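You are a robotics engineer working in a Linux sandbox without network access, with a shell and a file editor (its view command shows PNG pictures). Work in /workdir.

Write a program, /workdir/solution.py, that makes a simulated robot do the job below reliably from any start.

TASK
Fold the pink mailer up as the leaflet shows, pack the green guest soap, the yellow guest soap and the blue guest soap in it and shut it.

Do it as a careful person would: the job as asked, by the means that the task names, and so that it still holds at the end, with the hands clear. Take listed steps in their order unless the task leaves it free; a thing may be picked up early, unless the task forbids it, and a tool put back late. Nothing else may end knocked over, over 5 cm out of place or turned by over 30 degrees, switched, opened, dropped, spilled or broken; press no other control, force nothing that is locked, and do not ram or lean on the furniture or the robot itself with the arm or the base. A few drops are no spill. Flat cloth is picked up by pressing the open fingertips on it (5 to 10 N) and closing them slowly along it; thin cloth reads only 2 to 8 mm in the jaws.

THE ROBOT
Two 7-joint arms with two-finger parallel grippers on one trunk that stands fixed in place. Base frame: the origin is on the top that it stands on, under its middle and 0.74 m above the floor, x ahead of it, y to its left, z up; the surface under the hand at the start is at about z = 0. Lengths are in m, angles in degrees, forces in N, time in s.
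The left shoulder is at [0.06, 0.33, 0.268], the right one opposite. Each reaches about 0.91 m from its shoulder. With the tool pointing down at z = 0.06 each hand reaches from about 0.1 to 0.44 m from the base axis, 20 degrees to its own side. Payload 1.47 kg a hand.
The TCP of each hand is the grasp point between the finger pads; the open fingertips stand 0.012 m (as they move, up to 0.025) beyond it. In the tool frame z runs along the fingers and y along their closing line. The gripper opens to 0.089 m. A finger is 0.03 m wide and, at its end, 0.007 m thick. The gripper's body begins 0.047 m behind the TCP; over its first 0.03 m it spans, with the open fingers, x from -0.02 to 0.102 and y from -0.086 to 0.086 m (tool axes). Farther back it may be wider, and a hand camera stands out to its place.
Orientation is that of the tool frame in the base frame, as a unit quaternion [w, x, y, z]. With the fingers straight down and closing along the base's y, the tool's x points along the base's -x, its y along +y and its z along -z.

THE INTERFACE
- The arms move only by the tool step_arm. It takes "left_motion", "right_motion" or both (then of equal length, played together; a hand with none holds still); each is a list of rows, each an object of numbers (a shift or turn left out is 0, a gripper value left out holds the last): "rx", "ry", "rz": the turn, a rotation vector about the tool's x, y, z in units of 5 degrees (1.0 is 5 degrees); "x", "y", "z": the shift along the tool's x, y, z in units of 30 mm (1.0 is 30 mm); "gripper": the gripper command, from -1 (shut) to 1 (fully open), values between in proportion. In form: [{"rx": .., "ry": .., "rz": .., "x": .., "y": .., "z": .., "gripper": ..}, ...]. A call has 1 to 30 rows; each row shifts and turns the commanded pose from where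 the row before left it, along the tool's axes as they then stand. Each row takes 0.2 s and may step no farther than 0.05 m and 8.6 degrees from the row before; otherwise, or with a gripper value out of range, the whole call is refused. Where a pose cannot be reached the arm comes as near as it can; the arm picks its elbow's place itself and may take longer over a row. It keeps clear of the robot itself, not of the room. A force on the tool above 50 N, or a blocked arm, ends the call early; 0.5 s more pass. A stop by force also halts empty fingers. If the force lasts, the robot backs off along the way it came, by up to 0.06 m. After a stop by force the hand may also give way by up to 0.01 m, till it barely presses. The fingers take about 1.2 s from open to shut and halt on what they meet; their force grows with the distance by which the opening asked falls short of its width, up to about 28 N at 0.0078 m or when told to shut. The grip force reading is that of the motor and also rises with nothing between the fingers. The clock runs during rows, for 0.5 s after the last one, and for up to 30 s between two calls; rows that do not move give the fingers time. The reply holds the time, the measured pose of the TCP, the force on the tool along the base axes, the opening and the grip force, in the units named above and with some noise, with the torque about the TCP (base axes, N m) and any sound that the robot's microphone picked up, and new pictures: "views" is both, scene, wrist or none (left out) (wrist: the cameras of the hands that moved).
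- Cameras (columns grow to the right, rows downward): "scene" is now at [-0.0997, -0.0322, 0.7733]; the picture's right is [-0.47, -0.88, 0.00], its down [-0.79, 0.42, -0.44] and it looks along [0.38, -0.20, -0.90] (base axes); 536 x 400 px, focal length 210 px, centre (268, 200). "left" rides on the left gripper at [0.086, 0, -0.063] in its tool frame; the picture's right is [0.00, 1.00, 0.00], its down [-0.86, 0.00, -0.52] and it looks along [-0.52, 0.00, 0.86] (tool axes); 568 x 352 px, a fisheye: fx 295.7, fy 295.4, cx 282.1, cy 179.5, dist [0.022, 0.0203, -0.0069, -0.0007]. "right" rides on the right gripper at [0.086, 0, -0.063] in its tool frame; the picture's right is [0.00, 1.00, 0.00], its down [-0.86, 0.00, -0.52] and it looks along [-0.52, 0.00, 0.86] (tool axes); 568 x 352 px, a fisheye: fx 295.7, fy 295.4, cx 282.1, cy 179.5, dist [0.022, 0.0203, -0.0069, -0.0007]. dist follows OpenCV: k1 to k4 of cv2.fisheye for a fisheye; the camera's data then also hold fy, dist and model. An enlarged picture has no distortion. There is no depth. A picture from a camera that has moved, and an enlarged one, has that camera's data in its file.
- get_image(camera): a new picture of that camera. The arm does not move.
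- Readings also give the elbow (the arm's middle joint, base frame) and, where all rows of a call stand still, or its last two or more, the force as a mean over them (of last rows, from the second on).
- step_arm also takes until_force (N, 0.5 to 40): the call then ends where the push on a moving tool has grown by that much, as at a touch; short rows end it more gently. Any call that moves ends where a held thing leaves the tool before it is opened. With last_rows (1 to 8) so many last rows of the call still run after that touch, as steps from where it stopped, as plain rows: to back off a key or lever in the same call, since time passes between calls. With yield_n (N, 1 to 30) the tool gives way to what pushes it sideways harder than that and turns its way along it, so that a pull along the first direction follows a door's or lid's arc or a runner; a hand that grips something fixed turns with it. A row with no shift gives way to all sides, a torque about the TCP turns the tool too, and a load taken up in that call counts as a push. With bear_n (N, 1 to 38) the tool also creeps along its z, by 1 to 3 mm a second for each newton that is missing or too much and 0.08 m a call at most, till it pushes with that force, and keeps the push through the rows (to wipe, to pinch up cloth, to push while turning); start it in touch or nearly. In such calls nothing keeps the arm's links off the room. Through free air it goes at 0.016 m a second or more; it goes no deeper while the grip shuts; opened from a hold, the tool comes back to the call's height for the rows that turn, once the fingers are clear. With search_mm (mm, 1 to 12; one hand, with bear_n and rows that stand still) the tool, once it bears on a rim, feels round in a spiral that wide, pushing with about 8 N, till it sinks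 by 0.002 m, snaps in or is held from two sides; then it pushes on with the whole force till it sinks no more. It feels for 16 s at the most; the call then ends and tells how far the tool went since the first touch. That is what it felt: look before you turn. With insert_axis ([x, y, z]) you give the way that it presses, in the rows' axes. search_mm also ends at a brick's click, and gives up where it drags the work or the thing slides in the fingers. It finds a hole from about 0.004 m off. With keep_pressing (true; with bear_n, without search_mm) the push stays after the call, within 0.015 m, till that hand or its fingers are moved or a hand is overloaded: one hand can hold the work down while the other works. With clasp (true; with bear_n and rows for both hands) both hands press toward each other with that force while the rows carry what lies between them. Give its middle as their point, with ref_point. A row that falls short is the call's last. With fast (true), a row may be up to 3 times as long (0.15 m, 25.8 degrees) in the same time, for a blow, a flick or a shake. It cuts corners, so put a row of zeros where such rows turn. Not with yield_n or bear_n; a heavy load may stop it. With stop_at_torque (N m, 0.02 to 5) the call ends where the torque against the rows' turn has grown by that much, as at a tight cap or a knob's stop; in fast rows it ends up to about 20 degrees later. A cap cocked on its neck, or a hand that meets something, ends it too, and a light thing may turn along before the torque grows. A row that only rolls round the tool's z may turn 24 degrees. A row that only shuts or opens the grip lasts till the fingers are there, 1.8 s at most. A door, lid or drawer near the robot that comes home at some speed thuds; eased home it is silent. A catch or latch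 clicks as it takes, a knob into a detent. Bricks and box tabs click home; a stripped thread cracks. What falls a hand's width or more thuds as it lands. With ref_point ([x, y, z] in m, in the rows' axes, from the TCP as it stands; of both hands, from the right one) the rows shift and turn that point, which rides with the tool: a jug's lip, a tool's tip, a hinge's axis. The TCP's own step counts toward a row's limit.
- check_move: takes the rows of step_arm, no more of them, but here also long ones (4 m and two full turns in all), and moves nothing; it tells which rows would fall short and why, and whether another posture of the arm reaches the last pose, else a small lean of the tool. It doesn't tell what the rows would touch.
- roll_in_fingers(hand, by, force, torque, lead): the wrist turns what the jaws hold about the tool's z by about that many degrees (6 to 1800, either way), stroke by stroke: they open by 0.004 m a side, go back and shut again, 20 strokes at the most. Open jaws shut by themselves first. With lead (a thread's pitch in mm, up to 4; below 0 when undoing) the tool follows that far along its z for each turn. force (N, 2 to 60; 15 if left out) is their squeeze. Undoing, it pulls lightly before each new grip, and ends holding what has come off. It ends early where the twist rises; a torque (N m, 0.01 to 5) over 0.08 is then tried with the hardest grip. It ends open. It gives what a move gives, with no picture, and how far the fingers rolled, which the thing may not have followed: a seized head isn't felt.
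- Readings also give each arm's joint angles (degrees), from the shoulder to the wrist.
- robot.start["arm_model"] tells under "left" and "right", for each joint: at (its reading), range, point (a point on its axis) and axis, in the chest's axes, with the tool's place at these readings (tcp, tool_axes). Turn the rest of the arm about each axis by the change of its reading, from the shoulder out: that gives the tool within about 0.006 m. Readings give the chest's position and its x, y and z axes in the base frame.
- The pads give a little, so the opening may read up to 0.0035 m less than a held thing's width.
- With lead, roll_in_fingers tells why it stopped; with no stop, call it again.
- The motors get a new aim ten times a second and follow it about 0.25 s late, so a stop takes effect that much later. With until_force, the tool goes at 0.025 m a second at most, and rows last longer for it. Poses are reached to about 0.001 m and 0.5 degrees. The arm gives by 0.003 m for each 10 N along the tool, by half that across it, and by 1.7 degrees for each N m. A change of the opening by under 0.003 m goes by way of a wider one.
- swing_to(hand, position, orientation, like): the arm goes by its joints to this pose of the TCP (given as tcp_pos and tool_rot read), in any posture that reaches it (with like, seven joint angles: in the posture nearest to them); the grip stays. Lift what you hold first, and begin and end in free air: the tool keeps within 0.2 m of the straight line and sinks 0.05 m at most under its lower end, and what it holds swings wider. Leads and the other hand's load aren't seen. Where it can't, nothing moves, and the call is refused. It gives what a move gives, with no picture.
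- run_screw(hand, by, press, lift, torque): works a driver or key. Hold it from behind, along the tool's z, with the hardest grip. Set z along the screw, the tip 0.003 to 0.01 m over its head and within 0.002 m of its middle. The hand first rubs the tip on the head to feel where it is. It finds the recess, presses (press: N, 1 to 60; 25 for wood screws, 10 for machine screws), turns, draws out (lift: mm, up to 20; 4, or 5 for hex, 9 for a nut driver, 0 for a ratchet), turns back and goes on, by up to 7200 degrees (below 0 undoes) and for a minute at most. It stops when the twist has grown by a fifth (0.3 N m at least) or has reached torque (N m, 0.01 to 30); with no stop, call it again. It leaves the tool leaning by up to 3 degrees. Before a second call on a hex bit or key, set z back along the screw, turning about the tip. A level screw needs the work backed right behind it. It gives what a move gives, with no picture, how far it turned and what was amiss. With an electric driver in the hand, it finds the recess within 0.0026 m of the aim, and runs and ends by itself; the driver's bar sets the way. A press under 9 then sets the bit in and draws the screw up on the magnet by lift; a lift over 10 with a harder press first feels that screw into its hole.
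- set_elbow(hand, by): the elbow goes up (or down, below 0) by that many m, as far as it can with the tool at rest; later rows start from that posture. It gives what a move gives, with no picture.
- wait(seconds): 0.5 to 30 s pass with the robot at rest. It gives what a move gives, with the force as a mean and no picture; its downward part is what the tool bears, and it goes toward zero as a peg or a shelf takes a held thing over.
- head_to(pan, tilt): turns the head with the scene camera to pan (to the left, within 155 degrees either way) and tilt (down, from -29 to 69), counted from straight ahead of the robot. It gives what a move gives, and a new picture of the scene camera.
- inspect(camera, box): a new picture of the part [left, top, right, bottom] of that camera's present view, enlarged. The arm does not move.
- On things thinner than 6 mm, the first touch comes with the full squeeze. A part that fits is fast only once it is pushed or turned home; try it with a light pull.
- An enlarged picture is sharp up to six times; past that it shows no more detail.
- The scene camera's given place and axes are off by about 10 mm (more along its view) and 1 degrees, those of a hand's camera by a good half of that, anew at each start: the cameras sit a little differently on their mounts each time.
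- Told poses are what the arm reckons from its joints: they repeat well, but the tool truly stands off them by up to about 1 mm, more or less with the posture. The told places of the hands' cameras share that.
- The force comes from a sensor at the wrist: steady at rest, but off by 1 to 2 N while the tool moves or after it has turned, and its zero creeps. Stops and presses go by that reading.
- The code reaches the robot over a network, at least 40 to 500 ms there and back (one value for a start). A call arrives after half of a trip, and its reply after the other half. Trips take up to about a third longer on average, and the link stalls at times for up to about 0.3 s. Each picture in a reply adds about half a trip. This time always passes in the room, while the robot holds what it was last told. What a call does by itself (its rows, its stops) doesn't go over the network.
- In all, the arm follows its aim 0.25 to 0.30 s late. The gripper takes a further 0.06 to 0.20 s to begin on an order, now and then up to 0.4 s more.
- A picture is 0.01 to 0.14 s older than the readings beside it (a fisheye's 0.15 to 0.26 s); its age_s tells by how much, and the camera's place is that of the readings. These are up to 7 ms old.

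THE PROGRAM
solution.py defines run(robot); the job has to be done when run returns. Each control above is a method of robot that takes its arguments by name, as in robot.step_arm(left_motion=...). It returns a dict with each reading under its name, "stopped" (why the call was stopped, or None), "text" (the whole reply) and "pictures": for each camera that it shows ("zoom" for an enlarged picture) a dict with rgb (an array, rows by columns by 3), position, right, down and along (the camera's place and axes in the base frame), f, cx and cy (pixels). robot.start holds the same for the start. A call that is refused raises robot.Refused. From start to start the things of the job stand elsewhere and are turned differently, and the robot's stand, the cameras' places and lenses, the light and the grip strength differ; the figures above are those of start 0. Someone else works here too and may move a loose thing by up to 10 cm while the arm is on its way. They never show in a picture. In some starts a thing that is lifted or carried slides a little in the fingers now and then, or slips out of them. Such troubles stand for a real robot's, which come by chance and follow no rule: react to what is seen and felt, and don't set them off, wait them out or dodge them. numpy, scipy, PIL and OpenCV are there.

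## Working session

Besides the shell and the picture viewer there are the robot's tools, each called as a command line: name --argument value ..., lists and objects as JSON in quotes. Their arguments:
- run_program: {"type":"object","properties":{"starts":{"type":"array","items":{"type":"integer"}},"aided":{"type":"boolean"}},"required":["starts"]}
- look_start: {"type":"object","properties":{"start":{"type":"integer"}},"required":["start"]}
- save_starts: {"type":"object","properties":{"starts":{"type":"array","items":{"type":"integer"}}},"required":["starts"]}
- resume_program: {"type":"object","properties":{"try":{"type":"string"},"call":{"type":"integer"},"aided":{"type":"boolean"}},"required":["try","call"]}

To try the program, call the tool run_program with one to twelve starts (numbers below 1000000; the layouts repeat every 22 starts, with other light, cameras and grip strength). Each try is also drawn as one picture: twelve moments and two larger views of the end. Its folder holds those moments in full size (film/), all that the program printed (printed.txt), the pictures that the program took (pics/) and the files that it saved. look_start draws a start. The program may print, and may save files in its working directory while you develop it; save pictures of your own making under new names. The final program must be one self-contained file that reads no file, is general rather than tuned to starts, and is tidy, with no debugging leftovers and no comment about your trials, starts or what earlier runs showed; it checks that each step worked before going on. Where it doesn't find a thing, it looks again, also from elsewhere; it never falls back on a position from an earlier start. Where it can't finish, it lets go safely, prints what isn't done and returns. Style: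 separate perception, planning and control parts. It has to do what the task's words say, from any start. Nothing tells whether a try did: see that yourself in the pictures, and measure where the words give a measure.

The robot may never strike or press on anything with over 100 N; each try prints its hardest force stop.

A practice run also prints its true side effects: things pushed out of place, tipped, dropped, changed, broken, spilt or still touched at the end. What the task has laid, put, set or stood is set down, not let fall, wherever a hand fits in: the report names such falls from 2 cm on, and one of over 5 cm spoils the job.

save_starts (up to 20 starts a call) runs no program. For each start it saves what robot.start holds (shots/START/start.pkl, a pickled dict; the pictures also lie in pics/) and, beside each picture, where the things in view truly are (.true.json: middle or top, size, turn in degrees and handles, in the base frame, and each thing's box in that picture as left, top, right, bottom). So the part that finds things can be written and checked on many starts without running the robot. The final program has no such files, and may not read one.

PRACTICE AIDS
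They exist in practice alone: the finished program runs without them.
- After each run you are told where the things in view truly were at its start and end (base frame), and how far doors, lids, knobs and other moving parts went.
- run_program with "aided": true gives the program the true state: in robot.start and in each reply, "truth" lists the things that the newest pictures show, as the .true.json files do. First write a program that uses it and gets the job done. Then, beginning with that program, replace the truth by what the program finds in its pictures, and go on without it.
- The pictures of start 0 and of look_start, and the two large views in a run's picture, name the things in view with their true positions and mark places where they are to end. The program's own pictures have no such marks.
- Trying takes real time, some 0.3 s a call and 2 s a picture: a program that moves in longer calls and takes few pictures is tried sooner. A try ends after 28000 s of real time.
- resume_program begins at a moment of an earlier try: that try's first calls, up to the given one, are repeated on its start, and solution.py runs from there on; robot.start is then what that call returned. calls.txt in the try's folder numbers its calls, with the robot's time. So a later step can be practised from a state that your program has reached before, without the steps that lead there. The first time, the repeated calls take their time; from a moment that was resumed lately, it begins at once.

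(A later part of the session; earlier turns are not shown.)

```bash
cd /workdir; cat src/e_job.py | head -420
```

```text
# ======================================================================================================
# The job: the steps in their order, each one checked by a look
# ======================================================================================================

class Unfinished(Exception):
    """A step failed every time it was tried."""


class Job:
    def __init__(self, robot):
        self.hands = Hands(robot)
        self.eyes = Eyes(self.hands.call)
        self.planner = Planner(robot.start)
        self.expected, self.at_work = None, []
        self.latched, self.set_down = set(), set()

    @property
    def scene(self):
        return self.eyes.scene

    @property
    def mailer(self):
        return self.scene.mailer

    @property
    def folds(self):
        return self.scene.mailer.folds

    def run(self):
        self.step("finding the mailer", lambda: self.scene, self.survey)
        lead = self.planner.lead
        self.fold_long_walls(lead)
        for side in (-lead, lead):
            self.fold_side(side)
        self.pack()
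        self.shut(lead)

    # ------------------------------------------------------------------ the order of work

    def fold_long_walls(self, side):
        self.step("raising the lid", lambda: lid_slope(self.folds) > 33, self.raise_lid, -side, at="flat", tries=4)
        self.step("standing the lid", lambda: lid_slope(self.folds) > 68, self.stand_lid, side, at="lid")
        self.step("lifting the front wall", lambda: self.folds["front"] > 16, self.lift_front, side, at="front", tries=6)
        self.step("folding the front wall", lambda: self.folds["front"] > 82, self.fold_front, side, at="front")
        self.step("folding the back wall", lambda: self.folds["back"] > 82, self.fold_back, side, at=-side)

    def fold_side(self, side):
        name = NAME[side]
        self.step(f"folding the {name} ears", lambda: min(self.folds["front ear", side], self.folds["back ear", side]) > 65,
                  self.fold_ears, side, at=side)
        self.step(f"lifting the {name} side", lambda: side_chord(self.folds, side) > 36, self.lift_side, side, at=side, tries=5)
        self.step(f"locking the {name} side", lambda: side in self.latched, self.lock_side, side, at=side)

    def pack(self):
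        for _ in range(4 * len(SOAPS)):
            sides = {self.planner.nearer_side(soap) for colour, soap in self.scene.soaps.items() if colour in self.unpacked()}
            if sides:
                side = min(sides, key=lambda side: self.mailer.off(self.planner.stations[side]))
                self.prepare(side)
                self.attempt(self.pack_next, side)
            elif self.unpacked():
                self.attempt(self.seek_soaps)
        if self.unpacked():
            raise Unfinished("packing the soaps: " + ", ".join(self.unpacked()))

    def shut(self, side):
        for wing in (side, -side):
            self.step(f"folding the {NAME[wing]} wing", lambda: self.folds["wing", wing] > 86, self.fold_wing, wing, at=wing)
        self.step("bending the tuck", lambda: self.folds["tuck"] > 17, self.bend_tuck, side, at="shut")
        self.step("folding the tuck", lambda: self.folds["tuck"] > 40, self.fold_tuck, side)
        self.step("folding the lid", lambda: lid_slope(self.folds) > 115, self.fold_lid, side)
        self.step("tucking in", lambda: lid_slope(self.folds) > 155, self.tuck_in, side, tries=4)
        self.step("shutting the lid", lambda: lid_slope(self.folds) > 177, self.press_lid, side)

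    def step(self, name, done, action, *arguments, at=None, tries=3):
        """Repeats an action, with the mailer at its station, until a look shows that it has worked."""
        for _ in range(tries):
            if not done() and at:
                self.prepare(at)
            if not done():
                self.attempt(action, *arguments)
        if not done():
            raise Unfinished(name)

    def prepare(self, name):
        """Clears the soaps out of the way and brings the mailer to a station."""
        station = self.planner.stations[name]
        for _ in range(24 if name == "flat" else 7):
            stray = [colour for colour, soap in self.scene.soaps.items()
                     if len(self.latched) < 2 and self.planner.in_the_way(soap)]
            if stray:
                self.attempt(self.park_one, stray)
            elif self.mailer.off(station) < (7 if name == "flat" else 14):
                return
            else:
                self.attempt(self.carry if lid_slope(self.folds) > 62 else self.clasp, station)
        raise Unfinished("bringing the mailer to where it can be folded")

    def attempt(self, action, *arguments):
        self.expected = None
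        try:
            action(*arguments)
        except Trouble as trouble:
            print(f"{action.__name__.replace('_', ' ')}: {trouble}")
        for outlook in OUTLOOKS[::-1]:
            self.withdraw(outlook)
            if not self.scene or self.eyes.look(self.expected or self.mailer):
                return
        raise Unfinished("finding the mailer again")

    def expect(self, folds=(), place=None):
        """Tells the next look what the action under way should come to."""
        self.expected = self.mailer.moved(place or self.mailer).folded(folds)

    # ------------------------------------------------------------------ getting about

    def hover(self, side, path):
        """Brings a hand to above the start of a path, in a posture that suits all of it."""
        leeway, joints = self.planner.rehearse(side, path)
        if leeway < -10:
            raise Trouble("the arm has no room for that")
        gate, *way_in = self.planner.way_in(side, path[0])
        self.hands.swing(side, gate, joints)
        self.at_work.append(side)
        self.hands.move({side: way_in})

    def reach(self, side, path):
        if side not in self.at_work:
            self.hover(side, path)
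        self.hands.go({side: at_height(path[0], max(10, path[0][2]))})

    def land(self, side, path):
        """Comes down on the mailer at the start of a path, after a last glance from just above it."""
        self.reach(side, [shifted(path[0], z=45)] + path)
        self.eyes.confirm(NAME[-side])
        self.hands.move({side: path[0]}, 12)
        self.hands.settle(side)

    def withdraw(self, outlook):
        """Lifts the hands off, takes them out in the reverse order of their coming, and swings them to an outlook."""
        hands = self.hands
        hands.rise(hands.busy)
        while self.at_work:
            side = self.at_work.pop()
            hands.rise(side)
            hands.move({side: self.planner.way_in(side, hands.aim[side])[::-1]})
        for side in NAME:
            pose = AHEAD.pose(side, *outlook)
            if not np.array_equal(pose, hands.aim[side]):
                hands.swing(side, pose, self.planner.best_posture(side, [pose])[1])

    def survey(self):
        self.eyes.turn_head()
        for side in NAME:
            self.hands.rise(side, LOOKOUT[2])
        views = []
        for outlook in OUTLOOKS:
            self.withdraw(outlook)
            views += self.eyes.all_views()
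        self.eyes.survey(views)
        self.planner.lay_out(self.scene)

    # ------------------------------------------------------------------ moving the mailer

    def clasp(self, station):
        """Takes the blank between one finger of each hand and slides it toward a station."""
        hands, (stages, fingers) = self.hands, self.planner.next_slide(station)
        starts, ends = ({side: finger(stages[k], 8) for side, finger in fingers.items()} for k in (0, -1))
        for side in sorted(NAME, key=lambda side: starts[side][0] + side * starts[side][1]):
            self.hover(side, finger_path(fingers[side], stages))
        hands.go({side: [drawn_back(pose, 150), drawn_back(pose, 50)] for side, pose in starts.items()})
        self.eyes.confirm(NAME[LEFT])
        hands.go({side: shifted(pose, z=10) for side, pose in starts.items()})
        heights = {side: pose[2] for side, pose in starts.items()}
        if max(heights.values()) < 9:
            heights = {side: max(z, heights[side] - 0.6) - 1.2 for side, z in hands.touch(starts).items()}
        self.expect(place=stages[-1])
        for mailers, clear, pace in ((stages[:1], 8, 3), (stages[:1], -1.7, 3), (stages, -1.7, 8), (stages[-1:], 8, 3)):
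            hands.move({side: [at_height(finger(mailer, clear), heights[side]) for mailer in mailers]
                        for side, finger in fingers.items()}, pace)
        hands.move({side: drawn_back(pose, 150) for side, pose in ends.items()})

    def carry(self, station):
        """Slides the mailer by a finished side wall, or by the standing tuck while there is none."""
        hands, stages = self.hands, slide(self.mailer, self.mailer, station)

        def grips(side, mailers, gap, above=0):
            return [side_grip(mailer, side, 99.7, 30 + above, gap) if self.latched else tuck_grip(mailer, side, 0, gap, above)
                    for mailer in mailers]

        side = max(self.latched or NAME, key=lambda side: self.planner.rehearse(side, grips(side, stages, 36))[0])
        self.land(side, grips(side, stages[:1], 36, 30) + grips(side, stages, 36))
        hands.move({side: grips(side, stages[:1], 36)}, 12)
        hands.pinch(side, 14)
        self.expect(place=station)
        hands.move({side: grips(side, stages, 0, 1.5) + grips(side, stages[-1:], 0)}, 6)
        hands.grip(side, 30)
        hands.move({side: grips(side, stages[-1:], 30, 45)})

    # ------------------------------------------------------------------ folding

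    def hold_down(self, side, path, hold, force, brace=(0, 0)):
        """The other hand presses the card to the table; this one goes to the start of its path."""
        self.land(-side, [hold])
        self.hands.press(-side, force, brace)
        self.reach(side, path)

    def hold_for_side(self, side, path):
        """Holds the box by its far side wall once that stands, and by its bottom until then."""
        if -side in self.latched:
            self.land(-side, [side_grip(self.mailer, -side, 99.7, 18, 30)])
            self.hands.pinch(-side, 14)
            self.reach(side, path)
        else:
            self.hold_down(side, path, self.mailer.pose(-side, 76, -20, 12, TO_FRONT, gap=WIDE), 20)

    def raise_lid(self, side):
        mailer = self.mailer
        path = [lid_finger(mailer, side, 0, 202.5, 0)] + raise_lid(mailer, side)
        self.hold_down(side, path, mailer.pose(-side, 75, -35, 12, 20, gap=WIDE), 19)
        self.expect({"back": 36, "lid": 8})
        if lid_chord(self.folds) < 4:
            self.hands.bear(side, mailer.way(0, -1), 5.5)
            self.hands.move({side: loosen_lid(mailer, side, self.hands.aim[side])})
        self.hands.move({side: path[1:]})

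    def push_lid(self, side, path, seconds):
        self.hold_down(side, path, self.mailer.pose(-side, 200, 10, 12, TO_FRONT), 25)
        self.hands.move({side: path})
        self.hands.wait(seconds)
        self.hands.move({side: [pose for pose in path[::-1] if self.mailer.local(pose[:3])[1] < 130]})

    def stand_lid(self, side):
        self.expect({"back": 69, "lid": 9})
        self.push_lid(side, stand_lid(self.mailer, side, 134), 3)

    def fold_back(self, side):
        self.expect({"back": 87, **{("back ear", end): -12 for end in NAME}})
        self.push_lid(side, overfold_back(self.mailer, side), 30)

    def lift_front(self, side):
        edge = front_edge(self.mailer, side)
        path = [edge.pose(0, -5)] + edge.pry(4, 3.5, 55)
        self.hover(side, path)                  # the holding arm will bar the way there
        self.hold_down(side, path, self.mailer.pose(-side, -74, 12, 12, 20), 32)
        self.expect({"front": 24})
        push = self.hands.bear(side, -edge.out[:2], 9)
        self.hands.move({side: edge.pry(push, 3.5, 55) + edge.follow((45, 35, 25), (0, -3, -8))})

    def fold_front(self, side):
        mailer = self.mailer
        path = fold_front(mailer, side, 149)
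        self.hold_down(side, path, mailer.pose(-side, 45, 16, 12, TO_FRONT, back=-6, gap=WIDE), 30, mailer.way(0, -5))
        self.expect({"front": 87, **{("front ear", end): -12 for end in NAME}})
        self.hands.move({side: path})
        self.hands.wait(30)
        self.hands.move({side: leave_front(mailer, side, 149)})

    def fold_ears(self, side):
        strokes = fold_back_ear(self.mailer, side), fold_front_ear(self.mailer, side)
        self.hold_for_side(side, [pose for stroke in strokes for path in stroke for pose in path])
        self.expect({("back ear", side): 95, ("front ear", side): 95})
        for way_in, way_out in strokes:
            self.hands.move({side: way_in})
            self.hands.wait(5)
            self.hands.move({side: way_out})

    def lift_side(self, side):
        edge, rest = side_edge(self.mailer, side), side_chord(self.folds, side)
        start = [edge.pose(0, -5)] if rest < 7 else edge.follow([rest], -12) + edge.follow(sweep(rest, 60, 4), 2.5)
        upright = edge.follow([*sweep(65, 95, 5), *sweep(85, 45, 10)], 1) + [edge.pose(44, -15, -1, 8, 0)]
        self.hold_for_side(side, start + edge.pry(3, 0, 60) + upright)
        self.expect({("outer", side): 46})
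        if rest < 7:
            start = edge.pry(self.hands.bear(side, -edge.out[:2], 6), 0, 60)
        self.hands.move({side: start + upright})

    def lock_side(self, side):
        """Nudges both long walls upright, so that the ears lie low, rolls the side over them and clicks it home."""
        mailer, hands = self.mailer, self.hands
        lid, front, roll = stand_lid(mailer, side, 100, 40), fold_front(mailer, side, 91), roll_side(mailer, side)
        nudges = (lid + lid[::-1] + [at_height(lid[0], 225), at_height(front[0], 225)] + front
                  + leave_front(mailer, side, 91) + [at_height(front[0], 130), at_height(roll[0], 130)])
        self.hold_for_side(side, nudges + roll + pinch_side(mailer, side))
        self.expect({("outer", side): 90, ("top", side): 90, ("inner", side): 90,
                     ("front ear", side): 90, ("back ear", side): 90})
        hands.heard = ""
        hands.move({side: nudges + roll})
        hands.move({side: pinch_side(mailer, side)}, 2.5)
        hands.wait(1)
        if hands.gap(side) > 14:
            raise Trouble("the side did not roll down")
        hands.grip(side, 25)
        hands.move({side: side_grip(mailer, side, 99.7, 70, 25)})
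        hands.grip(side, 0)
        hands.move({side: [side_grip(mailer, side, 98, z, 0) for z in (62, 51.5, 62)]}, 1.5)
        if "click" in hands.heard:
            self.latched.add(side)

    # ------------------------------------------------------------------ the soaps

    def unpacked(self):
        return [colour for colour in SOAPS
                if colour not in self.set_down or not is_packed(self.mailer, self.scene.soaps[colour])]

    def park_one(self, colours):
        for colour in colours:
            plan = self.planner.parking(colour)
            if plan:
                return self.move_soap(colour, *plan)
        raise Trouble("no soap can be set aside")

    def pack_next(self, side):
        near = [colour for colour, soap in self.scene.soaps.items()
                if colour in self.unpacked() and self.planner.nearer_side(soap) == side]
        for colour in near:
            plan = self.planner.packing(colour)
            if plan:
                self.set_down.discard(colour)
                self.move_soap(colour, *plan)
                self.set_down.add(colour)
                return
        self.park_one(near)

    def seek_soaps(self):
        for outlook in OUTLOOKS:
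            self.withdraw(outlook)
            self.eyes.find_soaps(self.eyes.all_views())

    def move_soap(self, colour, grasp, path):
        try:
            self.carry_soap(grasp, [self.grasp_soap(colour, grasp, path), *path[1:]])
        except Blocked:
            self.planner.failures.append((colour, grasp.kind))
            raise

    def grasp_soap(self, colour, grasp, path):
        hands, side = self.hands, grasp.side
        self.reach(side, [shifted(with_gap(path[0], grasp.open), z=60)] + path)
        soap = self.eyes.confirm_soap(NAME[side], colour)
        hands.move({side: [grasp.pose(soap, lift, grasp.open) for lift in (30, 0)]}, 12)
        hands.grip(side, grasp.tight)
        hands.wait(1)
        return grasp.pose(soap, 0, grasp.tight)

    def carry_soap(self, grasp, path):
        """Sets the soap down at the end of the path, or back at its start if the way turns out to be barred."""
        hands, side = self.hands, grasp.side
        try:
            hands.set_down(side, path, grasp.width)
        except Trouble:
            if hands.holds(side, grasp.width):
                reached = np.argmin([np.linalg.norm(pose[:3] - hands.aim[side][:3]) for pose in path[1:]])
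                hands.set_down(side, path[reached + 1::-1], grasp.width)
            raise
        finally:
            hands.grip(side, grasp.width + 5)
            hands.wait(1)
        hands.move({side: with_gap(path[-2], grasp.width + 5)}, 10)

    # ------------------------------------------------------------------ shutting

    def fold_wing(self, side):
        way_in, way_out = fold_wing(self.mailer, side)
        self.land(-side, [tuck_grip(self.mailer, -side, 58, 40)])
        self.hands.pinch(-side, 6)
        self.reach(side, way_in + way_out)
        self.expect({("wing", side): 96})
        self.hands.move({side: way_in})
        self.hands.wait(5)
        self.hands.move({side: way_out})

    def hold_by_rim(self, side, path):
        """The other hand leans on the outer edge of its side wall, clear of the closing lid."""
        hold = self.mailer.pose(-side, 104.7, -3, 56, TO_END, 20, at=(-7, 0, 0))
        self.land(-side, [shifted(hold, z=10)])
        self.hands.move({-side: [shifted(hold, z=2), shifted(hold, self.mailer.way(-2 * side, -1.5), -13.5)]}, 1)
        self.reach(side, path)

    def bend_tuck(self, side):
        def grip(tuck, gap=0, above=0):
            return tuck_grip(self.mailer, side, -15, gap, above, 14, tuck=tuck)

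        rest = self.folds["tuck"]
        path = [grip(tuck) for tuck in (*sweep(rest, 55, 5), *sweep(50, 30, 5))]
        self.hold_by_rim(side, [grip(rest, 40, 45)] + path)
        self.hands.move({side: grip(rest, 40)}, 12)
        self.hands.pinch(side, 6)
        self.expect({"tuck": 26})
        self.hands.move({side: path})
        self.hands.grip(side, 30)
        self.hands.move({side: grip(30, 30, 60)})

    def fold_tuck(self, side):
        path = fold_tuck(self.mailer, side)
        self.hold_by_rim(side, path)
        self.expect({"tuck": 50})
        self.hands.move({side: path})

    def fold_lid(self, side):
        path = lower_lid(self.mailer, side, 160)
        self.hold_by_rim(side, path)
        self.expect({"lid": 36})
        self.hands.move({side: path + path[:6:-2]})

    def tuck_in(self, side):
        path = tuck_in(self.mailer, side)
        self.hold_by_rim(side, path)
        self.expect({"lid": 165 - self.folds["back"], "tuck": 100})
        self.hands.move({side: path})

    def press_lid(self, side):
        """Presses the lid home, and sets the front wall upright, which the tuck has pushed out."""
        lid, front = lower_lid(self.mailer, side, 182), fold_front(self.mailer, side, 90, -25)
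        path = lid + [at_height(lid[-1], 70), at_height(front[0], 70)] + front + front[:1]
        self.hold_by_rim(side, path)
        self.expect({"lid": 180 - self.folds["back"], "tuck": 90})
        self.hands.move({side: path})
```

```bash
cd /workdir; tail -12 src/e_job.py; cat src/d_control.py; cat dev/shim.py
```

```text
        self.expect({"lid": 180 - self.folds["back"], "tuck": 90})
        self.hands.move({side: path})


def run(robot):
    job = Job(robot)
    try:
        job.run()
        print("The mailer is folded, packed and shut.")
    except (Unfinished, Trouble) as reason:
        print(f"Not done, nor anything after it: {reason}.")
        job.hands.let_go()


# ======================================================================================================
# Control: moving the hands and feeling for contact
# ======================================================================================================

class Hands:
    """Drives both hands by poses, and keeps track of what they were last told."""

    def __init__(self, robot):
        self.robot, self.last = robot, robot.start
        self.aim = {side: self.measured(side) for side in NAME}
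        self.heard, self.busy = "", LEFT

    def call(self, name, **arguments):
        try:
            reply = getattr(self.robot, name)(**arguments)
        except self.robot.Refused as refusal:
            raise Trouble(str(refusal)) from None
        if "left_tcp_pos" in reply:
            self.last = reply
        self.heard += reply["text"]
        return reply

    def wait(self, seconds=0.5):
        self.call("wait", seconds=seconds)

    def gap(self, side):
        return self.last[NAME[side] + "_grip_width"] * 1000

    def force(self, side):
        return np.array(self.last.get(NAME[side] + "_mean force", self.last[NAME[side] + "_wrist_force"]))

    def measured(self, side, gap=None):
        w, x, y, z = self.last[NAME[side] + "_tool_rot"]
        axes = Rotation.from_quat([x, y, z, w]).as_matrix()
        gap, tail = self.gap(side) if gap is None else gap, -axes[:, 2]
        tip = np.array(self.last[NAME[side] + "_tcp_pos"]) * 1000 - tail * finger_reach(gap)
        lean = spin(bearing(tail))[:, 0] * math.degrees(math.acos(min(1, tail[2])))
        return np.array([*tip, bearing(turn([lean[1], -lean[0], 0]) @ axes[:, 0]), *lean, gap])

    def swing(self, side, pose, joints):
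        """Goes through free air to a pose, in the posture given."""
        self.grip(side, pose[6])
        tcp, axes = tcp_of(pose)
        x, y, z, w = Rotation.from_matrix(axes).as_quat().tolist()
        reply = self.call("swing_to", hand=NAME[side], position=(tcp / 1000).tolist(), orientation=[w, x, y, z],
                          like=joints.tolist())
        if reply["stopped"]:
            self.aim[side] = self.measured(side, pose[6])
            raise Trouble(reply["stopped"])
        self.aim[side] = pose

    def grip(self, side, gap):
        if gap != self.aim[side][6]:
            self.move({side: with_gap(self.aim[side], gap)})

    def _row(self, side, pose):
        (start, before), (end, after) = tcp_of(self.aim[side]), tcp_of(pose)
        rotation = np.degrees(Rotation.from_matrix(before.T @ after).as_rotvec())
        values = np.append(before.T @ (end - start) / 30, rotation / 5).round(7)
        row = dict(zip(("x", "y", "z", "rx", "ry", "rz"), values.tolist()))
        if pose[6] != self.aim[side][6]:
            row["gripper"] = float(np.clip(2 * pose[6] / WIDE - 1, -1, 1))
        self.aim[side] = pose
        return row

    def _timed(self, paths, pace):
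        """The poses row by row. The arms lag and would cut a sharp corner, so they rest there."""
        paths = {side: np.vstack([self.aim[side], path]) for side, path in paths.items()}
        rows, speed = {side: [] for side in paths}, None
        for leg in range(1, max(map(len, paths.values()))):
            ends = {side: path[np.minimum([leg - 1, leg], len(path) - 1)] for side, path in paths.items()}
            steps = max(steps_needed(a, b, pace) for a, b in ends.values())
            before, speed = speed, np.array([b[:3] - a[:3] for a, b in ends.values()]) / steps
            corner = leg > 1 and np.linalg.norm(speed - before) > 12
            for side, (a, b) in ends.items():
                rows[side] += [a] * (2 if corner else 0) + between(a, b, steps)
        return rows

    def move(self, paths, pace=35, alarms=6):
        """Moves one hand or both together through poses, by at most `pace` a row.

        Card that springs off a finger is reported as a lost load and halts both hands; so many alarms are passed over.
        """
        rest, self.busy = self._timed(paths, pace), min(paths)
        while any(rest.values()):
            rows = {NAME[side] + "_motion": [self._row(side, pose) for pose in rest[side][:30]] for side in rest}
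            reply = self.call("step_arm", **rows)
            if reply["stopped"] or "short by" in reply["text"] or "out of reach" in reply["text"]:
                row = re.search(r"row (\d+)", reply["text"])
                rest = {side: path[int(row.group(1)) - 1 if row else 0:] for side, path in rest.items()}
                idle = {side: self.aim[side] for side in NAME if side not in rest}
                self.aim = {side: self.measured(side, rest.get(side, [self.aim[side]])[0][6]) for side in NAME}
                if "left the tool" not in reply["text"]:
                    raise Blocked(reply["stopped"] or "a pose is out of reach")
                if not alarms:
                    raise Trouble(reply["stopped"])
                if idle:
                    self.move(idle, 2, alarms - 1)
                return self.move(rest, pace + 1, alarms - 1)
            rest = {side: path[30:] for side, path in rest.items()}

    def settle(self, *sides):
        """In free air, takes out what the hands have drifted from their aims."""
        goals = {side: self.aim[side] for side in sides}
        for _ in range(2):
            now = {side: self.measured(side, goal[6]) for side, goal in goals.items()}
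            off = {side: goal for side, goal in goals.items() if np.abs(pose_change(now[side], goal)).max() > 0.8}
            if off:
                self.aim.update({side: now[side] for side in off})
                self.move(off)

    def go(self, goals):
        self.move(goals)
        self.settle(*goals)

    def touch(self, poses):
        """Lands the fingertips gently on the table; gives the height at which each came to rest."""
        self.move({side: [shifted(pose, z=z) for z in (6, 4, 3, *np.arange(2.4, -2.1, -0.4))]
                   for side, pose in poses.items()})
        return {side: self.measured(side)[2] for side in poses}

    def press(self, side, force, brace=(0, 0)):
        """Presses on flat card below the hand, with no sideways load but `brace`."""
        pose, zero = self.aim[side], self.force(side)
        self.move({side: [at_height(pose, z) for z in (8, 6, 5, *np.arange(4.4, 1.9, -0.4), 1, -0.5, -2)]})
        felt = self.force(side) - zero
        more = force / max(felt[2], 8)
        self.move({side: shifted(at_height(pose, max(-14, 2.3 - 4.3 * more)), (felt[:2] * more + brace) / 2.3)}, 2)
        felt = self.force(side) - zero
        deeper = max(-14.5 - self.aim[side][2], min(0, felt[2] - force) / 3)
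        self.move({side: shifted(self.aim[side], (felt[:2] + brace) / 3.5, deeper)}, 2)

    def bear(self, side, way, force):
        """Lands 5 mm before an edge and pushes on it with that force; gives the depth of the push."""
        pose, zero = self.aim[side], self.force(side)[:2] @ way
        start, depth = at_height(pose, self.touch({side: at_height(pose, 0)})[side] - 0.6), force / 2.2
        for _ in range(4):
            self.move({side: [at_height(self.aim[side], start[2]), shifted(start, way * (5 + depth))]}, 2)
            lacking = force - (zero - self.force(side)[:2] @ way)
            if lacking < 0.8:
                return depth
            depth += min(3, lacking / 1.5)
        raise Trouble("the card's edge was not felt")

    def pinch(self, side, thickest):
        """Shuts the fingers on card."""
        self.grip(side, 0)
        if not 0.8 < self.gap(side) < thickest:
            raise Trouble("the fingers did not close on the card")

    def holds(self, side, width):
        return abs(self.gap(side) - width) < 4

    def set_down(self, side, path, width):
        """Carries a thing of that width along a path and lowers it gently at the end."""
        if not self.holds(side, width):
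            raise Trouble("the fingers did not close on the soap")
        self.move({side: path[:-1]}, 16, alarms=0)
        self.settle(side)
        self.move({side: shifted(path[-1], z=8)}, 8, alarms=0)
        self.move({side: shifted(path[-1], z=-0.5)}, 1)

    def rise(self, side, height=CRUISE):
        """Lets go of any card and takes the hand straight up."""
        if self.aim[side][2] < height - 1:
            if self.aim[side][6] < 25 and self.gap(side) > 0.8:
                self.grip(side, max(30, self.gap(side) + 15))
            self.move({side: [shifted(self.aim[side], z=z) for z in (4, 8, 14)] + [at_height(self.aim[side], height)]})

    def let_go(self):
        """Lifts the hand that moved last, then the one that may still be holding the work."""
        for side in (self.busy, -self.busy):
            self.rise(side)

# ---------------------------------------------------------------- DEV SHIM
import pickle, time, zlib, os, traceback
np.set_printoptions(suppress=True, linewidth=200, precision=1)
LOG = open('log.txt', 'w')
def log(*a): print(*a, file=LOG, flush=True)
def key_name(k): return 'pink mailer ' + ({'front': 'front wall', 'back': 'back wall', 'lid': 'lid', 'tuck': 'tuck flap', 'bottom': 'x'}[k] if isinstance(k, str) else NAME[k[1]] + ' ' + {'outer': 'outer wall', 'top': 'wall top', 'inner': 'inner wall', 'wing': 'lid wing'}.get(k[0], k[0]))
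def ab(k): return k[0].upper() if isinstance(k, str) else NAME[k[1]][0] + ''.join(w[0] for w in k[0].split()).upper()
def fmt(M): return '(%.0f,%.0f,%.1f) ' % (*M.xy, M.yaw) + ' '.join('%s=%.0f' % (ab(k), v) for k, v in M.folds.items() if abs(v) > 1.5)
def truth_mailer(T, old):
    m = T.get('pink mailer')
    K = {'pink mailer back wall': (0, 51.5), 'pink mailer front wall': (0, -51.5), 'pink mailer right outer wall': (103.2, 0), 'pink mailer left outer wall': (-103.2, 0)}
    P = [(K[n], T[n]['pivot']) for n in K if n in T] + ([((0, 0), m['centre'])] if m else [])
    for s in NAME:
        o = T.get('pink mailer %s outer wall' % NAME[s]); i = T.get('pink mailer %s inner wall' % NAME[s])
        if o: P.append(((s * (103.2 + 26.5 * cos(o['now'])), 0), o['centre']))
        if i and i['centre'][2] < 0.003: P += [((s * 163.2, 0), i['pivot']), ((s * 188.7, 0), i['centre'])]
    A = np.array([p[0] for p in P], float); Q = np.array([p[1][:2] for p in P]) * 1000; a = A - A.mean(0); q = Q - Q.mean(0)
    yaw = math.degrees(math.atan2((a[:, 0] * q[:, 1] - a[:, 1] * q[:, 0]).sum(), (a * q).sum()))
    return Mailer(*(Q.mean(0) - spin(yaw) @ A.mean(0)), yaw, {k: T[key_name(k)]['now'] if key_name(k) in T else old.folds[k] for k in PANELS})
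def truth_soaps(T): return {c: Frame(*np.array(T[c + ' guest soap']['centre'][:2]) * 1000, T[c + ' guest soap']['yaw']) for c in SOAPS if c + ' guest soap' in T}
def flat_m(M): return (*M.xy, M.yaw, dict(M.folds))
def flat_s(S): return {c: (*f.xy, f.yaw) for c, f in S.items()}
class Dbg:
    def __init__(s, robot, state):
        s.r = robot; s.start = dict(robot.start); s.Refused = robot.Refused; s.n = 0; s.T = {}; s.pics = []; s.act = ''
        if state: s.start['arm_model'] = state['arm_model']; s.n = state['n']
    def __getattr__(s, name):
        def f(**k):
            s.n += 1; prev = s.job.hands.last
            try: r = getattr(s.r, name)(**k)
            except s.Refused as e: log('  #%d REFUSED' % s.n, name, str(e)[:200]); raise
            s.T.update({t['name']: t for t in r.get('truth', [])})
            for c, p in (r.get('pictures') or {}).items():
                p = dict(p); p['png'] = cv2.imencode('.png', p.pop('rgb'))[1].tobytes(); s.pics.append((k.get('camera', c), p))
            ex = [l for l in r['text'].split('\n') if not l.startswith(('t:', 'left_', 'right_', 'chest', 'head pan', 'stops so far', 'hardest', 'taken', 'truth')) and 'joints allow' not in l and 'as much as was asked' not in l]
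            if name in ('step_arm', 'swing_to', 'wait'):
                H = s.job.hands; keep = H.last; H.last = r; B = s.job.scene.mailer if s.job.scene else Frame(0, 0, 0)
                log('  #%d' % s.n, name[:5], 't%.0f' % r['t'], ' '.join('%s%s F%s g%.1f' % (NAME[q][0], B.local(H.measured(q)[:3]).round(1).tolist(), np.r_[spin(-B.yaw) @ H.force(q)[:2], H.force(q)[2]].round().astype(int).tolist(), H.gap(q)) for q in NAME).replace(', ', ','), ' | '.join(ex)[:240]); H.last = keep
                joints_log(s, name, k, prev, r)
            return r
        return f
JLOG = open('joints.txt', 'w'); ROWS = {LEFT: [], RIGHT: []}
_row = Hands._row
def row(self, side, pose): ROWS[side].append(pose); return _row(self, side, pose)
Hands._row = row
def joints_log(s, name, k, prev, r):
    P = s.job.planner; out = []
    for q in NAME:
        now = np.array(r[NAME[q] + '_joint angles']); j = None
        if name == 'swing_to' and k['hand'] == NAME[q]: j = np.array(k['like'])
        if name == 'step_arm' and ROWS[q]:
            j = np.array(prev[NAME[q] + '_joint angles']); rows = ROWS[q]
            if r['stopped'] or 'short by' in r['text']:
                m = re.search(r'row (\d+)', r['text']); H = s.job.hands; keep = H.last; H.last = r; rows = rows[:int(m.group(1)) - 1 if m else 0] + [H.measured(q)]; H.last = keep
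            for p in rows[::-1][::2][::-1]: j = P.arms[q].follow(j[None], p)[0][0]
        ROWS[q] = []
        if j is not None: out.append('%s %s lee %.0f err %.0f' % (NAME[q][0], now.round(1).tolist(), P.leeway(q, now[None])[0], abs(j - now).max()) + (' pred %s' % j.round().tolist() if abs(j - now).max() > 4 else ''))
    print('#%d' % s.n, s.act, name[:5], ' | '.join(out), 'LEANT' * ('leant' in r['text']), file=JLOG, flush=True)
def dump(job, kind, before, **more):
    R = job.hands.robot; S = job.scene
    state = dict(n=R.n, arm_model=R.start['arm_model'], errors=job.eyes.errors, mailer=flat_m(S.mailer), soaps=flat_s(S.soaps), latched=job.latched, set_down=job.set_down, aim=job.hands.aim,
                 extra={k: v for k, v in job.__dict__.items() if k not in ('hands', 'eyes', 'planner', 'expected')})
    pickle.dump(dict(kind=kind, act=R.act, before=before, pics=R.pics, truth=R.T, state=state, **more), open('%04d_%s.pkl' % (R.n, kind), 'wb')); R.pics = []
def wrap_eye(name):
    real = getattr(Eyes, name, None)
    def f(self, *a):
        job = JOB; R = job.hands.robot; R.T = {}; R.pics = []; S = self.scene; before = (flat_m(S.mailer), flat_s(S.soaps)); t = time.process_time(); out = None
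        try:
            if TRUTH or not real:
                if name == 'look': self.all_views(); out = True; S.mailer = truth_mailer(R.T, a[0]); S.soaps.update(truth_soaps(R.T))
                else: self.picture(a[0])
                if name == 'confirm_soap':
                    out = truth_soaps(R.T)[a[1]]; out.yaw = S.soaps[a[1]].yaw + (out.yaw - S.soaps[a[1]].yaw + 90) % 180 - 90
                    if out.off(S.soaps[a[1]], 30) > 20: S.soaps[a[1]] = out; raise Trouble('soap moved')
            else:
                out = real(self, *a)
            return out
        finally:
            if name == 'look':
                log('LOOK #%d' % R.n, fmt(S.mailer), '%.1fs' % (time.process_time() - t), {c[0]: np.r_[f.xy, f.yaw].round().astype(int).tolist() for c, f in S.soaps.items()})
                if R.T and not TRUTH: log('TRUE     ', fmt(truth_mailer(R.T, S.mailer)), {c[0]: np.r_[f.xy, f.yaw].round().astype(int).tolist() for c, f in truth_soaps(R.T).items()})
            dump(job, name, before, args=[flat_m(x) if isinstance(x, Mailer) else x for x in a])
    setattr(Eyes, name, f)
for name in ('look', 'confirm', 'confirm_soap'): wrap_eye(name)
_attempt = Job.attempt
def attempt(self, action, *a):
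    R = self.hands.robot; R.act = action.__name__; log('ACT #%d' % R.n, R.act, [x.xy.round().tolist() if isinstance(x, Frame) else x for x in a])
    COUNT[R.act] = COUNT.get(R.act, 0) + 1
    if STOP and COUNT.get(STOP[0], 0) >= STOP[1] or sum(COUNT.values()) > MOST: raise Unfinished('dev stop')
    def act(*a):
        try: return action(*a)
        except Trouble as e: log('TROUBLE', e, [(f.name, f.lineno) for f in traceback.extract_tb(e.__traceback__)][1:]); raise
    act.__name__ = action.__name__
    return _attempt(self, act, *a)
Job.attempt = attempt; COUNT = {}
_survey = Eyes.survey
def survey(self, views):
    R = JOB.hands.robot
    try: _survey(self, views)
    finally: pickle.dump(dict(pics=R.pics, truth=R.T, table=self.scene and self.scene.table.__dict__, blank=self.scene and flat_m(self.scene.mailer), arm_model=R.start['arm_model']), open('survey.pkl', 'wb'))
    log('SURVEY', fmt(self.scene.mailer), self.scene.table.low, self.scene.table.high)
Eyes.survey = survey
_init = Job.__init__
def init(self, robot):
    global JOB
    state = RESUME and pickle.load(open(RESUME, 'rb'))['state']
    R = Dbg(robot, state); R.job = JOB = self; _init(self, R)
    if state:
        sv = pickle.load(open(os.path.dirname(RESUME) + '/survey.pkl', 'rb')); pickle.dump(sv, open('survey.pkl', 'wb'))
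        tb = Table.__new__(Table); tb.__dict__ = sv['table']; E = self.eyes; E.errors = state['errors']; E.scene = Scene(tb, Mailer(*state['mailer'])); E.scene.soaps = {c: Frame(*v) for c, v in state['soaps'].items()}
        p = dict(sv['pics'][0][1]); p['rgb'] = cv2.imdecode(np.frombuffer(p['png'], np.uint8), 1); E.overview = E._view('scene', p)
        def pc(p): p = dict(p); p['rgb'] = cv2.imdecode(np.frombuffer(p['png'], np.uint8), 1); return p
        V = [E._view(c, pc(p)) for c, p in sv['pics'][-4:-1]]; blank = Mailer(*sv['blank']) if 'blank' in sv else truth_mailer(sv['truth'], Mailer(0, 0, 0)); E.backdrops = [(v, blank) for v in V]
        self.__dict__.update(state['extra']); self.hands.aim = state['aim']; self.planner.lay_out(E.scene); R.act = "resume"; D = pickle.load(open(RESUME, "rb")); E.scene.mailer = Mailer(*D["before"][0]); E.look(Mailer(*D["args"][0]))
Job.__init__ = init
_run = run
def run(robot):
    try: _run(robot)
    except Exception: traceback.print_exc(file=LOG); print(traceback.format_exc()[-600:]); LOG.flush()
    if STOP or MOST < 200: robot.head_to(pan=150, tilt=-20)
_step = Job.step
def step(self, name, *a, **k):
    global FROM
    if FROM and FROM not in name: self.steps_done = self.__dict__.get("steps_done", []) + [name]
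    if name in self.__dict__.setdefault("steps_done", []): return
    FROM = None; _step(self, name, *a, **k); self.steps_done = self.steps_done + [name]
Job.step = step
if 'main' in globals(): Job.run = main
def snap(job, cams=('scene',)):
    for c in cams:
        if c == 'scene': job.eyes.close_up(job.mailer)
        else: job.eyes.picture(c)
    if job.hands.robot.T: log('TRUE     ', fmt(truth_mailer(job.hands.robot.T, job.mailer)))
```

```bash
cd /workdir; cat src/c_planning.py | head -330
```

```text
# ======================================================================================================
# Planning: the strokes that fold the card, where to work, and how the arms get there
# ======================================================================================================
# Card springs back by about two fifths of a fold, so each crease is bent well past where it is to stay.

CRUISE = 250                                # height of the fingertips between jobs, above the standing lid
AHEAD = Frame(0, 0, -90)                    # the mailer is worked on with its lid away from the robot
LOOKOUT = (240, 305, 330, 90, 12, -5)
OUTLOOKS = ((330, 300, 330, 90, -20, 0), (130, 260, 290, 10, 0, 0), (200, 310, 250, 250, 12, 10), LOOKOUT)
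SWIVELS = np.arange(-30, 61, 5)             # the leans of the elbow to choose from
BERTH = 10                                  # the robot keeps its hands this much farther from its bases
SLOTS, SLOT_Y = (-55, 55, 0), 4             # where the soaps lie in the box
LOW_LIFT, HIGH_LIFT = 28, 70                # a soap is carried over the table and over the box's wall

# Spots on opposite edges where a finger of the left hand and one of the right can take the flat blank between them:
# X, Y and the bearing of the push.
CLASPS = ([((-X, Y, 0), (X, Y, 180)) for X, Y in ((87.5, 223), (135.7, 165), (147, 77), (147, -77))]
          + [((front, -104.5, 90), (end, 250, 270)) for front, end in ((80, 55), (-30, 55), (30, -55), (-80, -55))])
CLASPS = np.array(CLASPS + [spots[::-1] for spots in CLASPS])
BLANK_MIDDLE = np.array([0, 52])
BLANK_CORNERS = np.array([(side * X, Y, 0) for side in NAME for X, Y in (
    (50, -104), (123, -101), (147, -88), (214, -47), (217, 0), (214, 47), (147, 88), (136, 182), (82, 244), (30, 250))])


def sweep(start, end, step):
    return np.linspace(start, end, 1 + max(1, math.ceil(abs(end - start) / step)))


def through(*stages):
    return [values for a, b in zip(stages, stages[1:]) for values in np.linspace(a, b, 9)]


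def card_point(folds, panel, X, Y, inward=0):
    """Where a point of the flat blank gets to in the mailer's frame, and the way its panel faces."""
    axes, origin = Mailer(0, 0, 0, folds).panel_frames()[panel]
    return axes @ [X, Y, inward] + origin, axes[:, 2]


def lid_slope(folds):
    return folds["back"] + folds["lid"]


def tuck_slope(folds):
    return lid_slope(folds) + folds["tuck"]


def lid_chord(folds):
    """The slope of the line from the back crease to the end of the tuck."""
    return bearing(card_point(folds, "tuck", 0, 250)[0][1:] - [51.5, HALF_CARD])


def side_chord(folds, side):
    """The slope of the line from a side flap's root to its end."""
    X, _, z = card_point(folds, ("inner", side), side * 214.2, 0)[0]
    return bearing([side * X - 103.2, z - HALF_CARD])


def finger_behind(mailer, side, contact, camera, out=0, back=0):
    """The pose in which shut fingertips touch a panel's outer face."""
    point, inward = contact
    pose = mailer.pose(side, *point, camera, out, back)
    outward, axes = -np.append(mailer.way(side * inward[0], inward[1]), inward[2]), tool_axes(pose)
    pose[:3] += outward * (BLADE * abs(outward @ axes[:, 0]) + PAD * abs(outward @ axes[:, 1]))
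    return pose


def lid_finger(mailer, side, X, radius, slope, drop=0, lean=0):
    """A fingertip behind the lid, placed by its distance and slope from the back crease."""
    return mailer.pose(side, X, 51.5 + radius * cos(slope), radius * sin(slope) - drop, TO_FRONT, back=lean,
                       at=(BLADE + 1, 0, 0))


def loosen_lid(mailer, side, bearing_pose):
    """From a fingertip that bears on the tuck's end, up by friction and down again: that leaves the end raised."""
    _, Y, z = mailer.local(bearing_pose[:3])
    radius = Y - 51.5 - BLADE - 1.5
    slopes = [0.5, 1, 2, 3, *sweep(4, 30, 2), 25, 22, 18, 14]
    return ([lid_finger(mailer, side, 0, radius - 2 * (slope / 24) ** 2, slope, -z) for slope in slopes]
            + [lid_finger(mailer, side, 0, 198, 10), lid_finger(mailer, side, 0, 204, 6)])


def raise_lid(mailer, side):
    """From under the raised end of the tuck, up to a right angle and back."""
    def finger(radius, slope):
        drop = np.interp(slope, [2.5, 15, 50, 70], [7, 11, 5, 9])
        return lid_finger(mailer, side, 30, radius, slope, drop, min(22, (slope - 2.5) * 2.5))

    return ([finger(204, 2.5), finger(199, 2.5)] + [finger(194, slope) for slope in sweep(2.5, 95, 3.5)]
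            + [finger(195, slope) for slope in sweep(85, 50, 9)] + [finger(212, 50), finger(255, 60)])


def stand_lid(mailer, side, top, X=-30):
    """Pushes the leaning lid forward to the slope `top`."""
    rest = min(lid_chord(mailer.folds), 85)
    return [lid_finger(mailer, side, X, 200, rest - 6, 10)] + [
        lid_finger(mailer, side, X, np.interp(slope, [90, 140], [186, 163]), slope) for slope in sweep(rest, top, 5)]


def overfold_back(mailer, side):
    """Lays the lid forward, slides down its back and bends the back wall itself, which spares the lid's crease."""
    return stand_lid(mailer, side, 140) + [lid_finger(mailer, side, -30, radius, slope, -HALF_CARD) for radius, slope in (
        (140, 138), (120, 137), (100, 136), (82, 134), (65, 131), (48, 128), (48, 134), (48, 140), (48, 146), (48, 150))]


class Edge:
    """The free edge of a flat flap, as the fingers that pry it up meet it."""

    def __init__(self, mailer, side, crease, out, along, length, gap):
        self.upright, self.length = mailer.pose(side, *crease, 0, TO_FRONT, gap=gap), length
        self.depth, self.span = (PAD, 2 * BLADE) if out[0] else (BLADE, gap + 2 * PAD)
        self.out, self.along = (np.append(mailer.way(side * X, Y), 0) for X, Y in (out, along))

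    def pose(self, fold, push, corner=1, below=0, twist=5, roll=0, lean=0):
        """One corner of the fingertips, `push` into the edge and `below` it."""
        aside = self.along * corner * self.span / 2
        pose = self.upright.copy()
        pose[3:6] += [twist * np.cross(self.out, self.along)[2], *(self.out * lean - self.along * roll)[:2]]
        out, up = spin(fold) @ [self.length, -HALF_CARD] + spin(-lean) @ [0, -below] + [-push, HALF_CARD]
        turned = tool_axes(pose) @ tool_axes(self.upright).T
        pose[:3] += self.out * out + aside + [0, 0, up] - turned @ (aside - self.out * self.depth)
        return pose

    def pry(self, push, harder, top, rise=7):
        """One corner lifts the edge by friction; the other stays low, takes it over and carries it up."""
        first, roll = (math.degrees(math.asin(ratio)) for ratio in (rise / self.length, (rise - 0.5) / self.span))
        path = [self.pose(first * k, push + harder * min(1, 2 * k), roll=roll * k) for k in np.linspace(0.1, 1, 7)]
        push += harder
        path += [self.pose(first, push, twist=twist, roll=roll) for twist in (2, 0)]
        return path + [self.pose(first + (top - first) * k, push * np.interp(k, [0.4, 1], [1, 0.6]), -1, rise - 0.5, -3,
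                                 roll * max(0, 1 - 2 * k), 8 * min(1, 2.5 * k)) for k in np.linspace(0, 1, 16) ** 1.15]

    def follow(self, folds, pushes):
        """Goes with the raised edge; near the top the hand leans away from the lid."""
        return [self.pose(fold, push, -1, 8, 0, np.interp(fold, [60, 85], [0, 18]), np.interp(fold, [60, 85], [8, 0]))
                for fold, push in np.broadcast(folds, pushes)]


def front_edge(mailer, side):
    return Edge(mailer, side, (74, -51.5), (0, -1), (1, 0), 53, 28)


def side_edge(mailer, side):
    return Edge(mailer, side, (103.2, 29), (1, 0), (0, 1), 111, 0)


def front_finger(mailer, side, fold, clear, X=70):
    below = np.interp(fold, [60, 90], [18, 8])
    _, Y, z = card_point({"front": fold}, "front", 0, -104.5 + below * (fold >= 90), -HALF_CARD)[0]
    return mailer.pose(side, X, Y - BLADE - clear, max(2.5, z - below * (fold < 90)), TO_FRONT)


def fold_front(mailer, side, top, X=70):
    rest = min(mailer.folds["front"], 75)
    return [front_finger(mailer, side, rest, 8, X)] + [front_finger(mailer, side, fold, -2, X) for fold in sweep(rest, top, 6)]


def leave_front(mailer, side, top):
    return [front_finger(mailer, side, fold, 0) for fold in sweep(top - 8, 70, 12)] + [
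        at_height(front_finger(mailer, side, 70, 0), 75)]


def ear_finger(mailer, side, wall, fold, clear=0, radius=36, camera=TO_FRONT, out=0, back=0):
    ear, sense = (wall + " ear", RIGHT), PANELS[wall][2][1]
    Y = sense * (51.5 + np.interp(fold, [70, 130], [22, 15 if wall == "back" else 8]))
    contact = card_point({wall: 87, ear: fold}, ear, 100 + radius, Y, -HALF_CARD - clear)
    return finger_behind(mailer, side, contact, camera, out, back)


def fold_back_ear(mailer, side):
    """The way in and the way out. A first stroke from under the wing brings the ear to where a finger fits behind it."""
    def slanted(fold, clear=0):
        return ear_finger(mailer, side, "back", fold, clear, 42, 210, 38, 8)

    def upright(fold, clear=0):
        return ear_finger(mailer, side, "back", fold, clear, np.interp(fold, [35, 90], [50, 36]),
                          back=np.interp(fold, [35, 158], [-25, -30]))

    first = [drawn_back(slanted(-12, 6), 50), slanted(-12, 6), *map(slanted, sweep(-4, 64, 8)), slanted(64, 8)]
    round_it = [mailer.pose(side, 178, -3, 24, 200, 8, 6), mailer.pose(side, 168, -5, 35, 260, -3, -9)]
    return (first + round_it + [upright(32, 7), *map(upright, sweep(32, 172, 7))],
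            [*map(upright, sweep(160, 100, 12)), upright(92, 12), mailer.pose(side, 125, -15, 90, TO_FRONT, back=-20)])


def fold_front_ear(mailer, side):
    def finger(fold, clear=0):
        return ear_finger(mailer, side, "front", fold, clear, back=np.interp(fold, [30, 70, 110, 150], [0, -12, -12, 0]))

    return ([at_height(finger(-20, 8), 90), finger(-20, 8), *map(finger, sweep(-10, 172, 7))],
            [*map(finger, sweep(160, 100, 12)), finger(92, 12), mailer.pose(side, 115, -35, 90, TO_FRONT)])


def side_grip(mailer, side, X, z, gap):
    return mailer.pose(side, X, -24, z, TO_FRONT, gap=gap)


def roll_side(mailer, side):
    """Shut fingers roll the side flap over the ears and open on top of it; the inner one then hooks it down.

    An open finger gives way to a push on its back, so the fingers stay shut for as long as they push sideways.
    """
    outer, top, inner = (("outer", RIGHT), ("top", RIGHT), ("inner", RIGHT))
    rest = {(name, RIGHT): mailer.folds[name, side] for name in ("outer", "top", "inner")}
    bent = min(max(rest[top] + rest[inner], 0), 70)

    def finger(fold, bend, clear=0):
        X, _, z = card_point({outer: fold, top: bend / 2, inner: bend / 2}, inner, 214.2, 0, -HALF_CARD)[0]
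        slope = max(90, fold + bend)
        return side_grip(mailer, side, X + clear + PAD - 10 * cos(slope), z - 10 * sin(slope), 0)

    return ([finger(rest[outer], bent, 20)] + [finger(fold, bent) for fold in sweep(rest[outer], 90, 5)]
            + [finger(90, bend) for bend in sweep(bent, 88, 8)]
            + [side_grip(mailer, side, 63.5 + 18.5 * gap / 54, 62, gap) for gap in sweep(0, 54, 4.5)]
            + [side_grip(mailer, side, 82, z, 54) for z in (62, 62, 62, 58, 54, 48, 42)])


def pinch_side(mailer, side):
    """Goes down astride the rolled flap and shuts low on it, which stands the inner wall upright."""
    return [side_grip(mailer, side, *values) for values in (
        (86.5, 41, 54), (86.5, 40, 38), (86.5, 7, 38), (92, 7, 38), (92, 7, 26), (96, 7, 26), (96, 7, 18),
        (100, 7, 18), (100, 7, 0))]


def tuck_grip(mailer, side, X, gap, above=0, depth=25, **folds):
    folds = {**mailer.folds, **folds}
    _, Y, z = card_point(folds, "tuck", 0, 204.3 + depth + above)[0]
    return mailer.pose(side, X, Y, z, TO_MIDDLE, back=90 - tuck_slope(folds), gap=gap)


def tuck_finger(side, mailer, clear):
    """A finger that hangs past the edge of the raised tuck."""
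    _, Y, z = card_point(mailer.folds, "tuck", 0, 223)[0]
    thickness = np.interp(z, [7, 11], [PAD, 13.4])
    return mailer.pose(side, 87.5 + thickness + clear, Y + 7 * sin(tuck_slope(mailer.folds)), max(0, z - 26), TO_FRONT)


def edge_finger(spot, camera, lean, mailer, clear):
    """A finger on the table, flat against the blank's edge and leaning along it."""
    edge = Frame(*mailer.point(*spot[:2])[:2], mailer.yaw + spot[2])
    return edge.pose(RIGHT, -PAD - clear, -12 * np.sign(lean), BLADE * abs(sin(lean)), camera, back=lean)


def finger_path(finger, stages):
    path = [finger(stage, 8) for stage in stages]
    return [drawn_back(path[0], 150), *path, drawn_back(path[-1], 150)]


def slide(mailer, start, goal):
    """The mailer at stages along its way from one place to another."""
    stages = 5 + int(abs(wrap(goal.yaw - start.yaw)) / 6)
    return [mailer.moved(start.toward(goal, part)) for part in np.linspace(0, 1, stages)]


def fold_wing(mailer, side):
    def finger(fold, clear=0):
        wing = ("wing", RIGHT)
        contact = card_point({**mailer.folds, wing: fold}, wing, 129, 170.5, -HALF_CARD - clear)
        return finger_behind(mailer, side, contact, TO_FRONT, np.interp(fold, [90, 140], [15, 0]),
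                             np.interp(fold, [20, 80], [0, -15]))

    return ([finger(-8, 8), *map(finger, sweep(0, 163, 7))],
            [*map(finger, sweep(151, 91, 12)), finger(80, 12), shifted(finger(80, 12), z=60)])


def fold_tuck(mailer, side):
    """A fingertip on the bent tuck's edge takes it round, and lets it come back."""
    def finger(more, tuck):
        _, Y, z = card_point({**mailer.folds, "lid": mailer.folds["lid"] + more, "tuck": tuck}, "tuck", 0, 250, -HALF_CARD)[0]
        return mailer.pose(side, -25, Y, z, TO_FRONT, back=-15)

    path = [finger(*folds) for folds in through((0, mailer.folds["tuck"]), (3, 55), (5, 100), (0, 60))]
    return [shifted(path[0], z=10)] + path


def tuck_in(mailer, side):
    """Astride the tuck's crease, the front finger curls the tuck under; the back one then brings the lid down."""
    def fingers(slope, tuck, depth):
        folds = {**mailer.folds, "lid": slope - mailer.folds["back"], "tuck": tuck}
        _, Y, z = card_point(folds, "tuck", 0, 204.3 + depth, -HALF_CARD)[0]
        return mailer.pose(side, -10, Y, z, TO_END, back=-15, gap=45, at=(0, 22.5, 0))

    path = [fingers(*stage) for stage in through((lid_slope(mailer.folds), mailer.folds["tuck"], 32), (146, 70, 32),
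                                                 (147, 127, 32), (155, 131, 28), (167, 114, 19))]
    return [shifted(path[0], z=10)] + path + [shifted(path[-1], mailer.way(0, -10))]


def lower_lid(mailer, side, slope):
    """Comes down on the lid and turns it to that slope."""
    def finger(lid, clear=0):
        _, Y, z = card_point({**mailer.folds, "lid": lid}, "lid", 0, 192.5, -HALF_CARD - clear)[0]
        return mailer.pose(side, -25, Y, z, TO_FRONT, at=(BLADE, 0, 0))

    return [finger(mailer.folds["lid"], 10), *map(finger, sweep(mailer.folds["lid"], slope - mailer.folds["back"], 2.5))]


def is_packed(mailer, soap):
    corners = mailer.local(soap.placed(block_points((-35, 35), (-22.5, 22.5))))
    return (abs(corners - [0, SLOT_Y]) <= [87, 46]).all()


class Grasp:
    """One hand's hold on a soap: `quarter` turns from along it, and a lean toward the hand's camera."""

    def __init__(self, side, quarter, lean):
        self.kind = self.side, self.quarter, self.lean = side, quarter, lean
        self.width = SOAP_SIZE[1 - quarter % 2]
        self.open, self.tight = min(WIDE, self.width + 21), self.width - 8

    def pose(self, soap, lift, gap):
        along = Frame(*soap.xy, soap.yaw + 90 * self.quarter)
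        return along.pose(RIGHT, 8 * np.sign(self.lean), 0, lift + 9 + BLADE * abs(sin(self.lean)),
                          TO_END, self.lean, gap=gap)


class Planner:
    """Chooses places, grasps and postures that keep the arms clear of the room and of the things."""

    def __init__(self, start):
        self.arms = {side: Arm(start["arm_model"][NAME[side]], np.array(start["chest position"])) for side in NAME}
        self.low, self.high = np.array([-260.0, -425]), np.array([590.0, 425])
        self.scene, self.lead, self.stations, self.failures = None, LEFT, {}, []

    def lay_out(self, scene):
        """Sets where the mailer lies for each stage. The lead hand is the one with more of the table beside it."""
        table, self.scene = scene.table, scene
        self.low[1], self.high[1] = min(-440, table.low[1] - 38), max(440, table.high[1] + 38)
        self.lead = LEFT if table.high[1] > -table.low[1] else RIGHT
        aside, edge = -self.lead, table.high[0]
        flat = min(100, table.free_ahead(-5 * aside, 45) - 292, table.free_ahead(10 * aside, 90) - 260)
```

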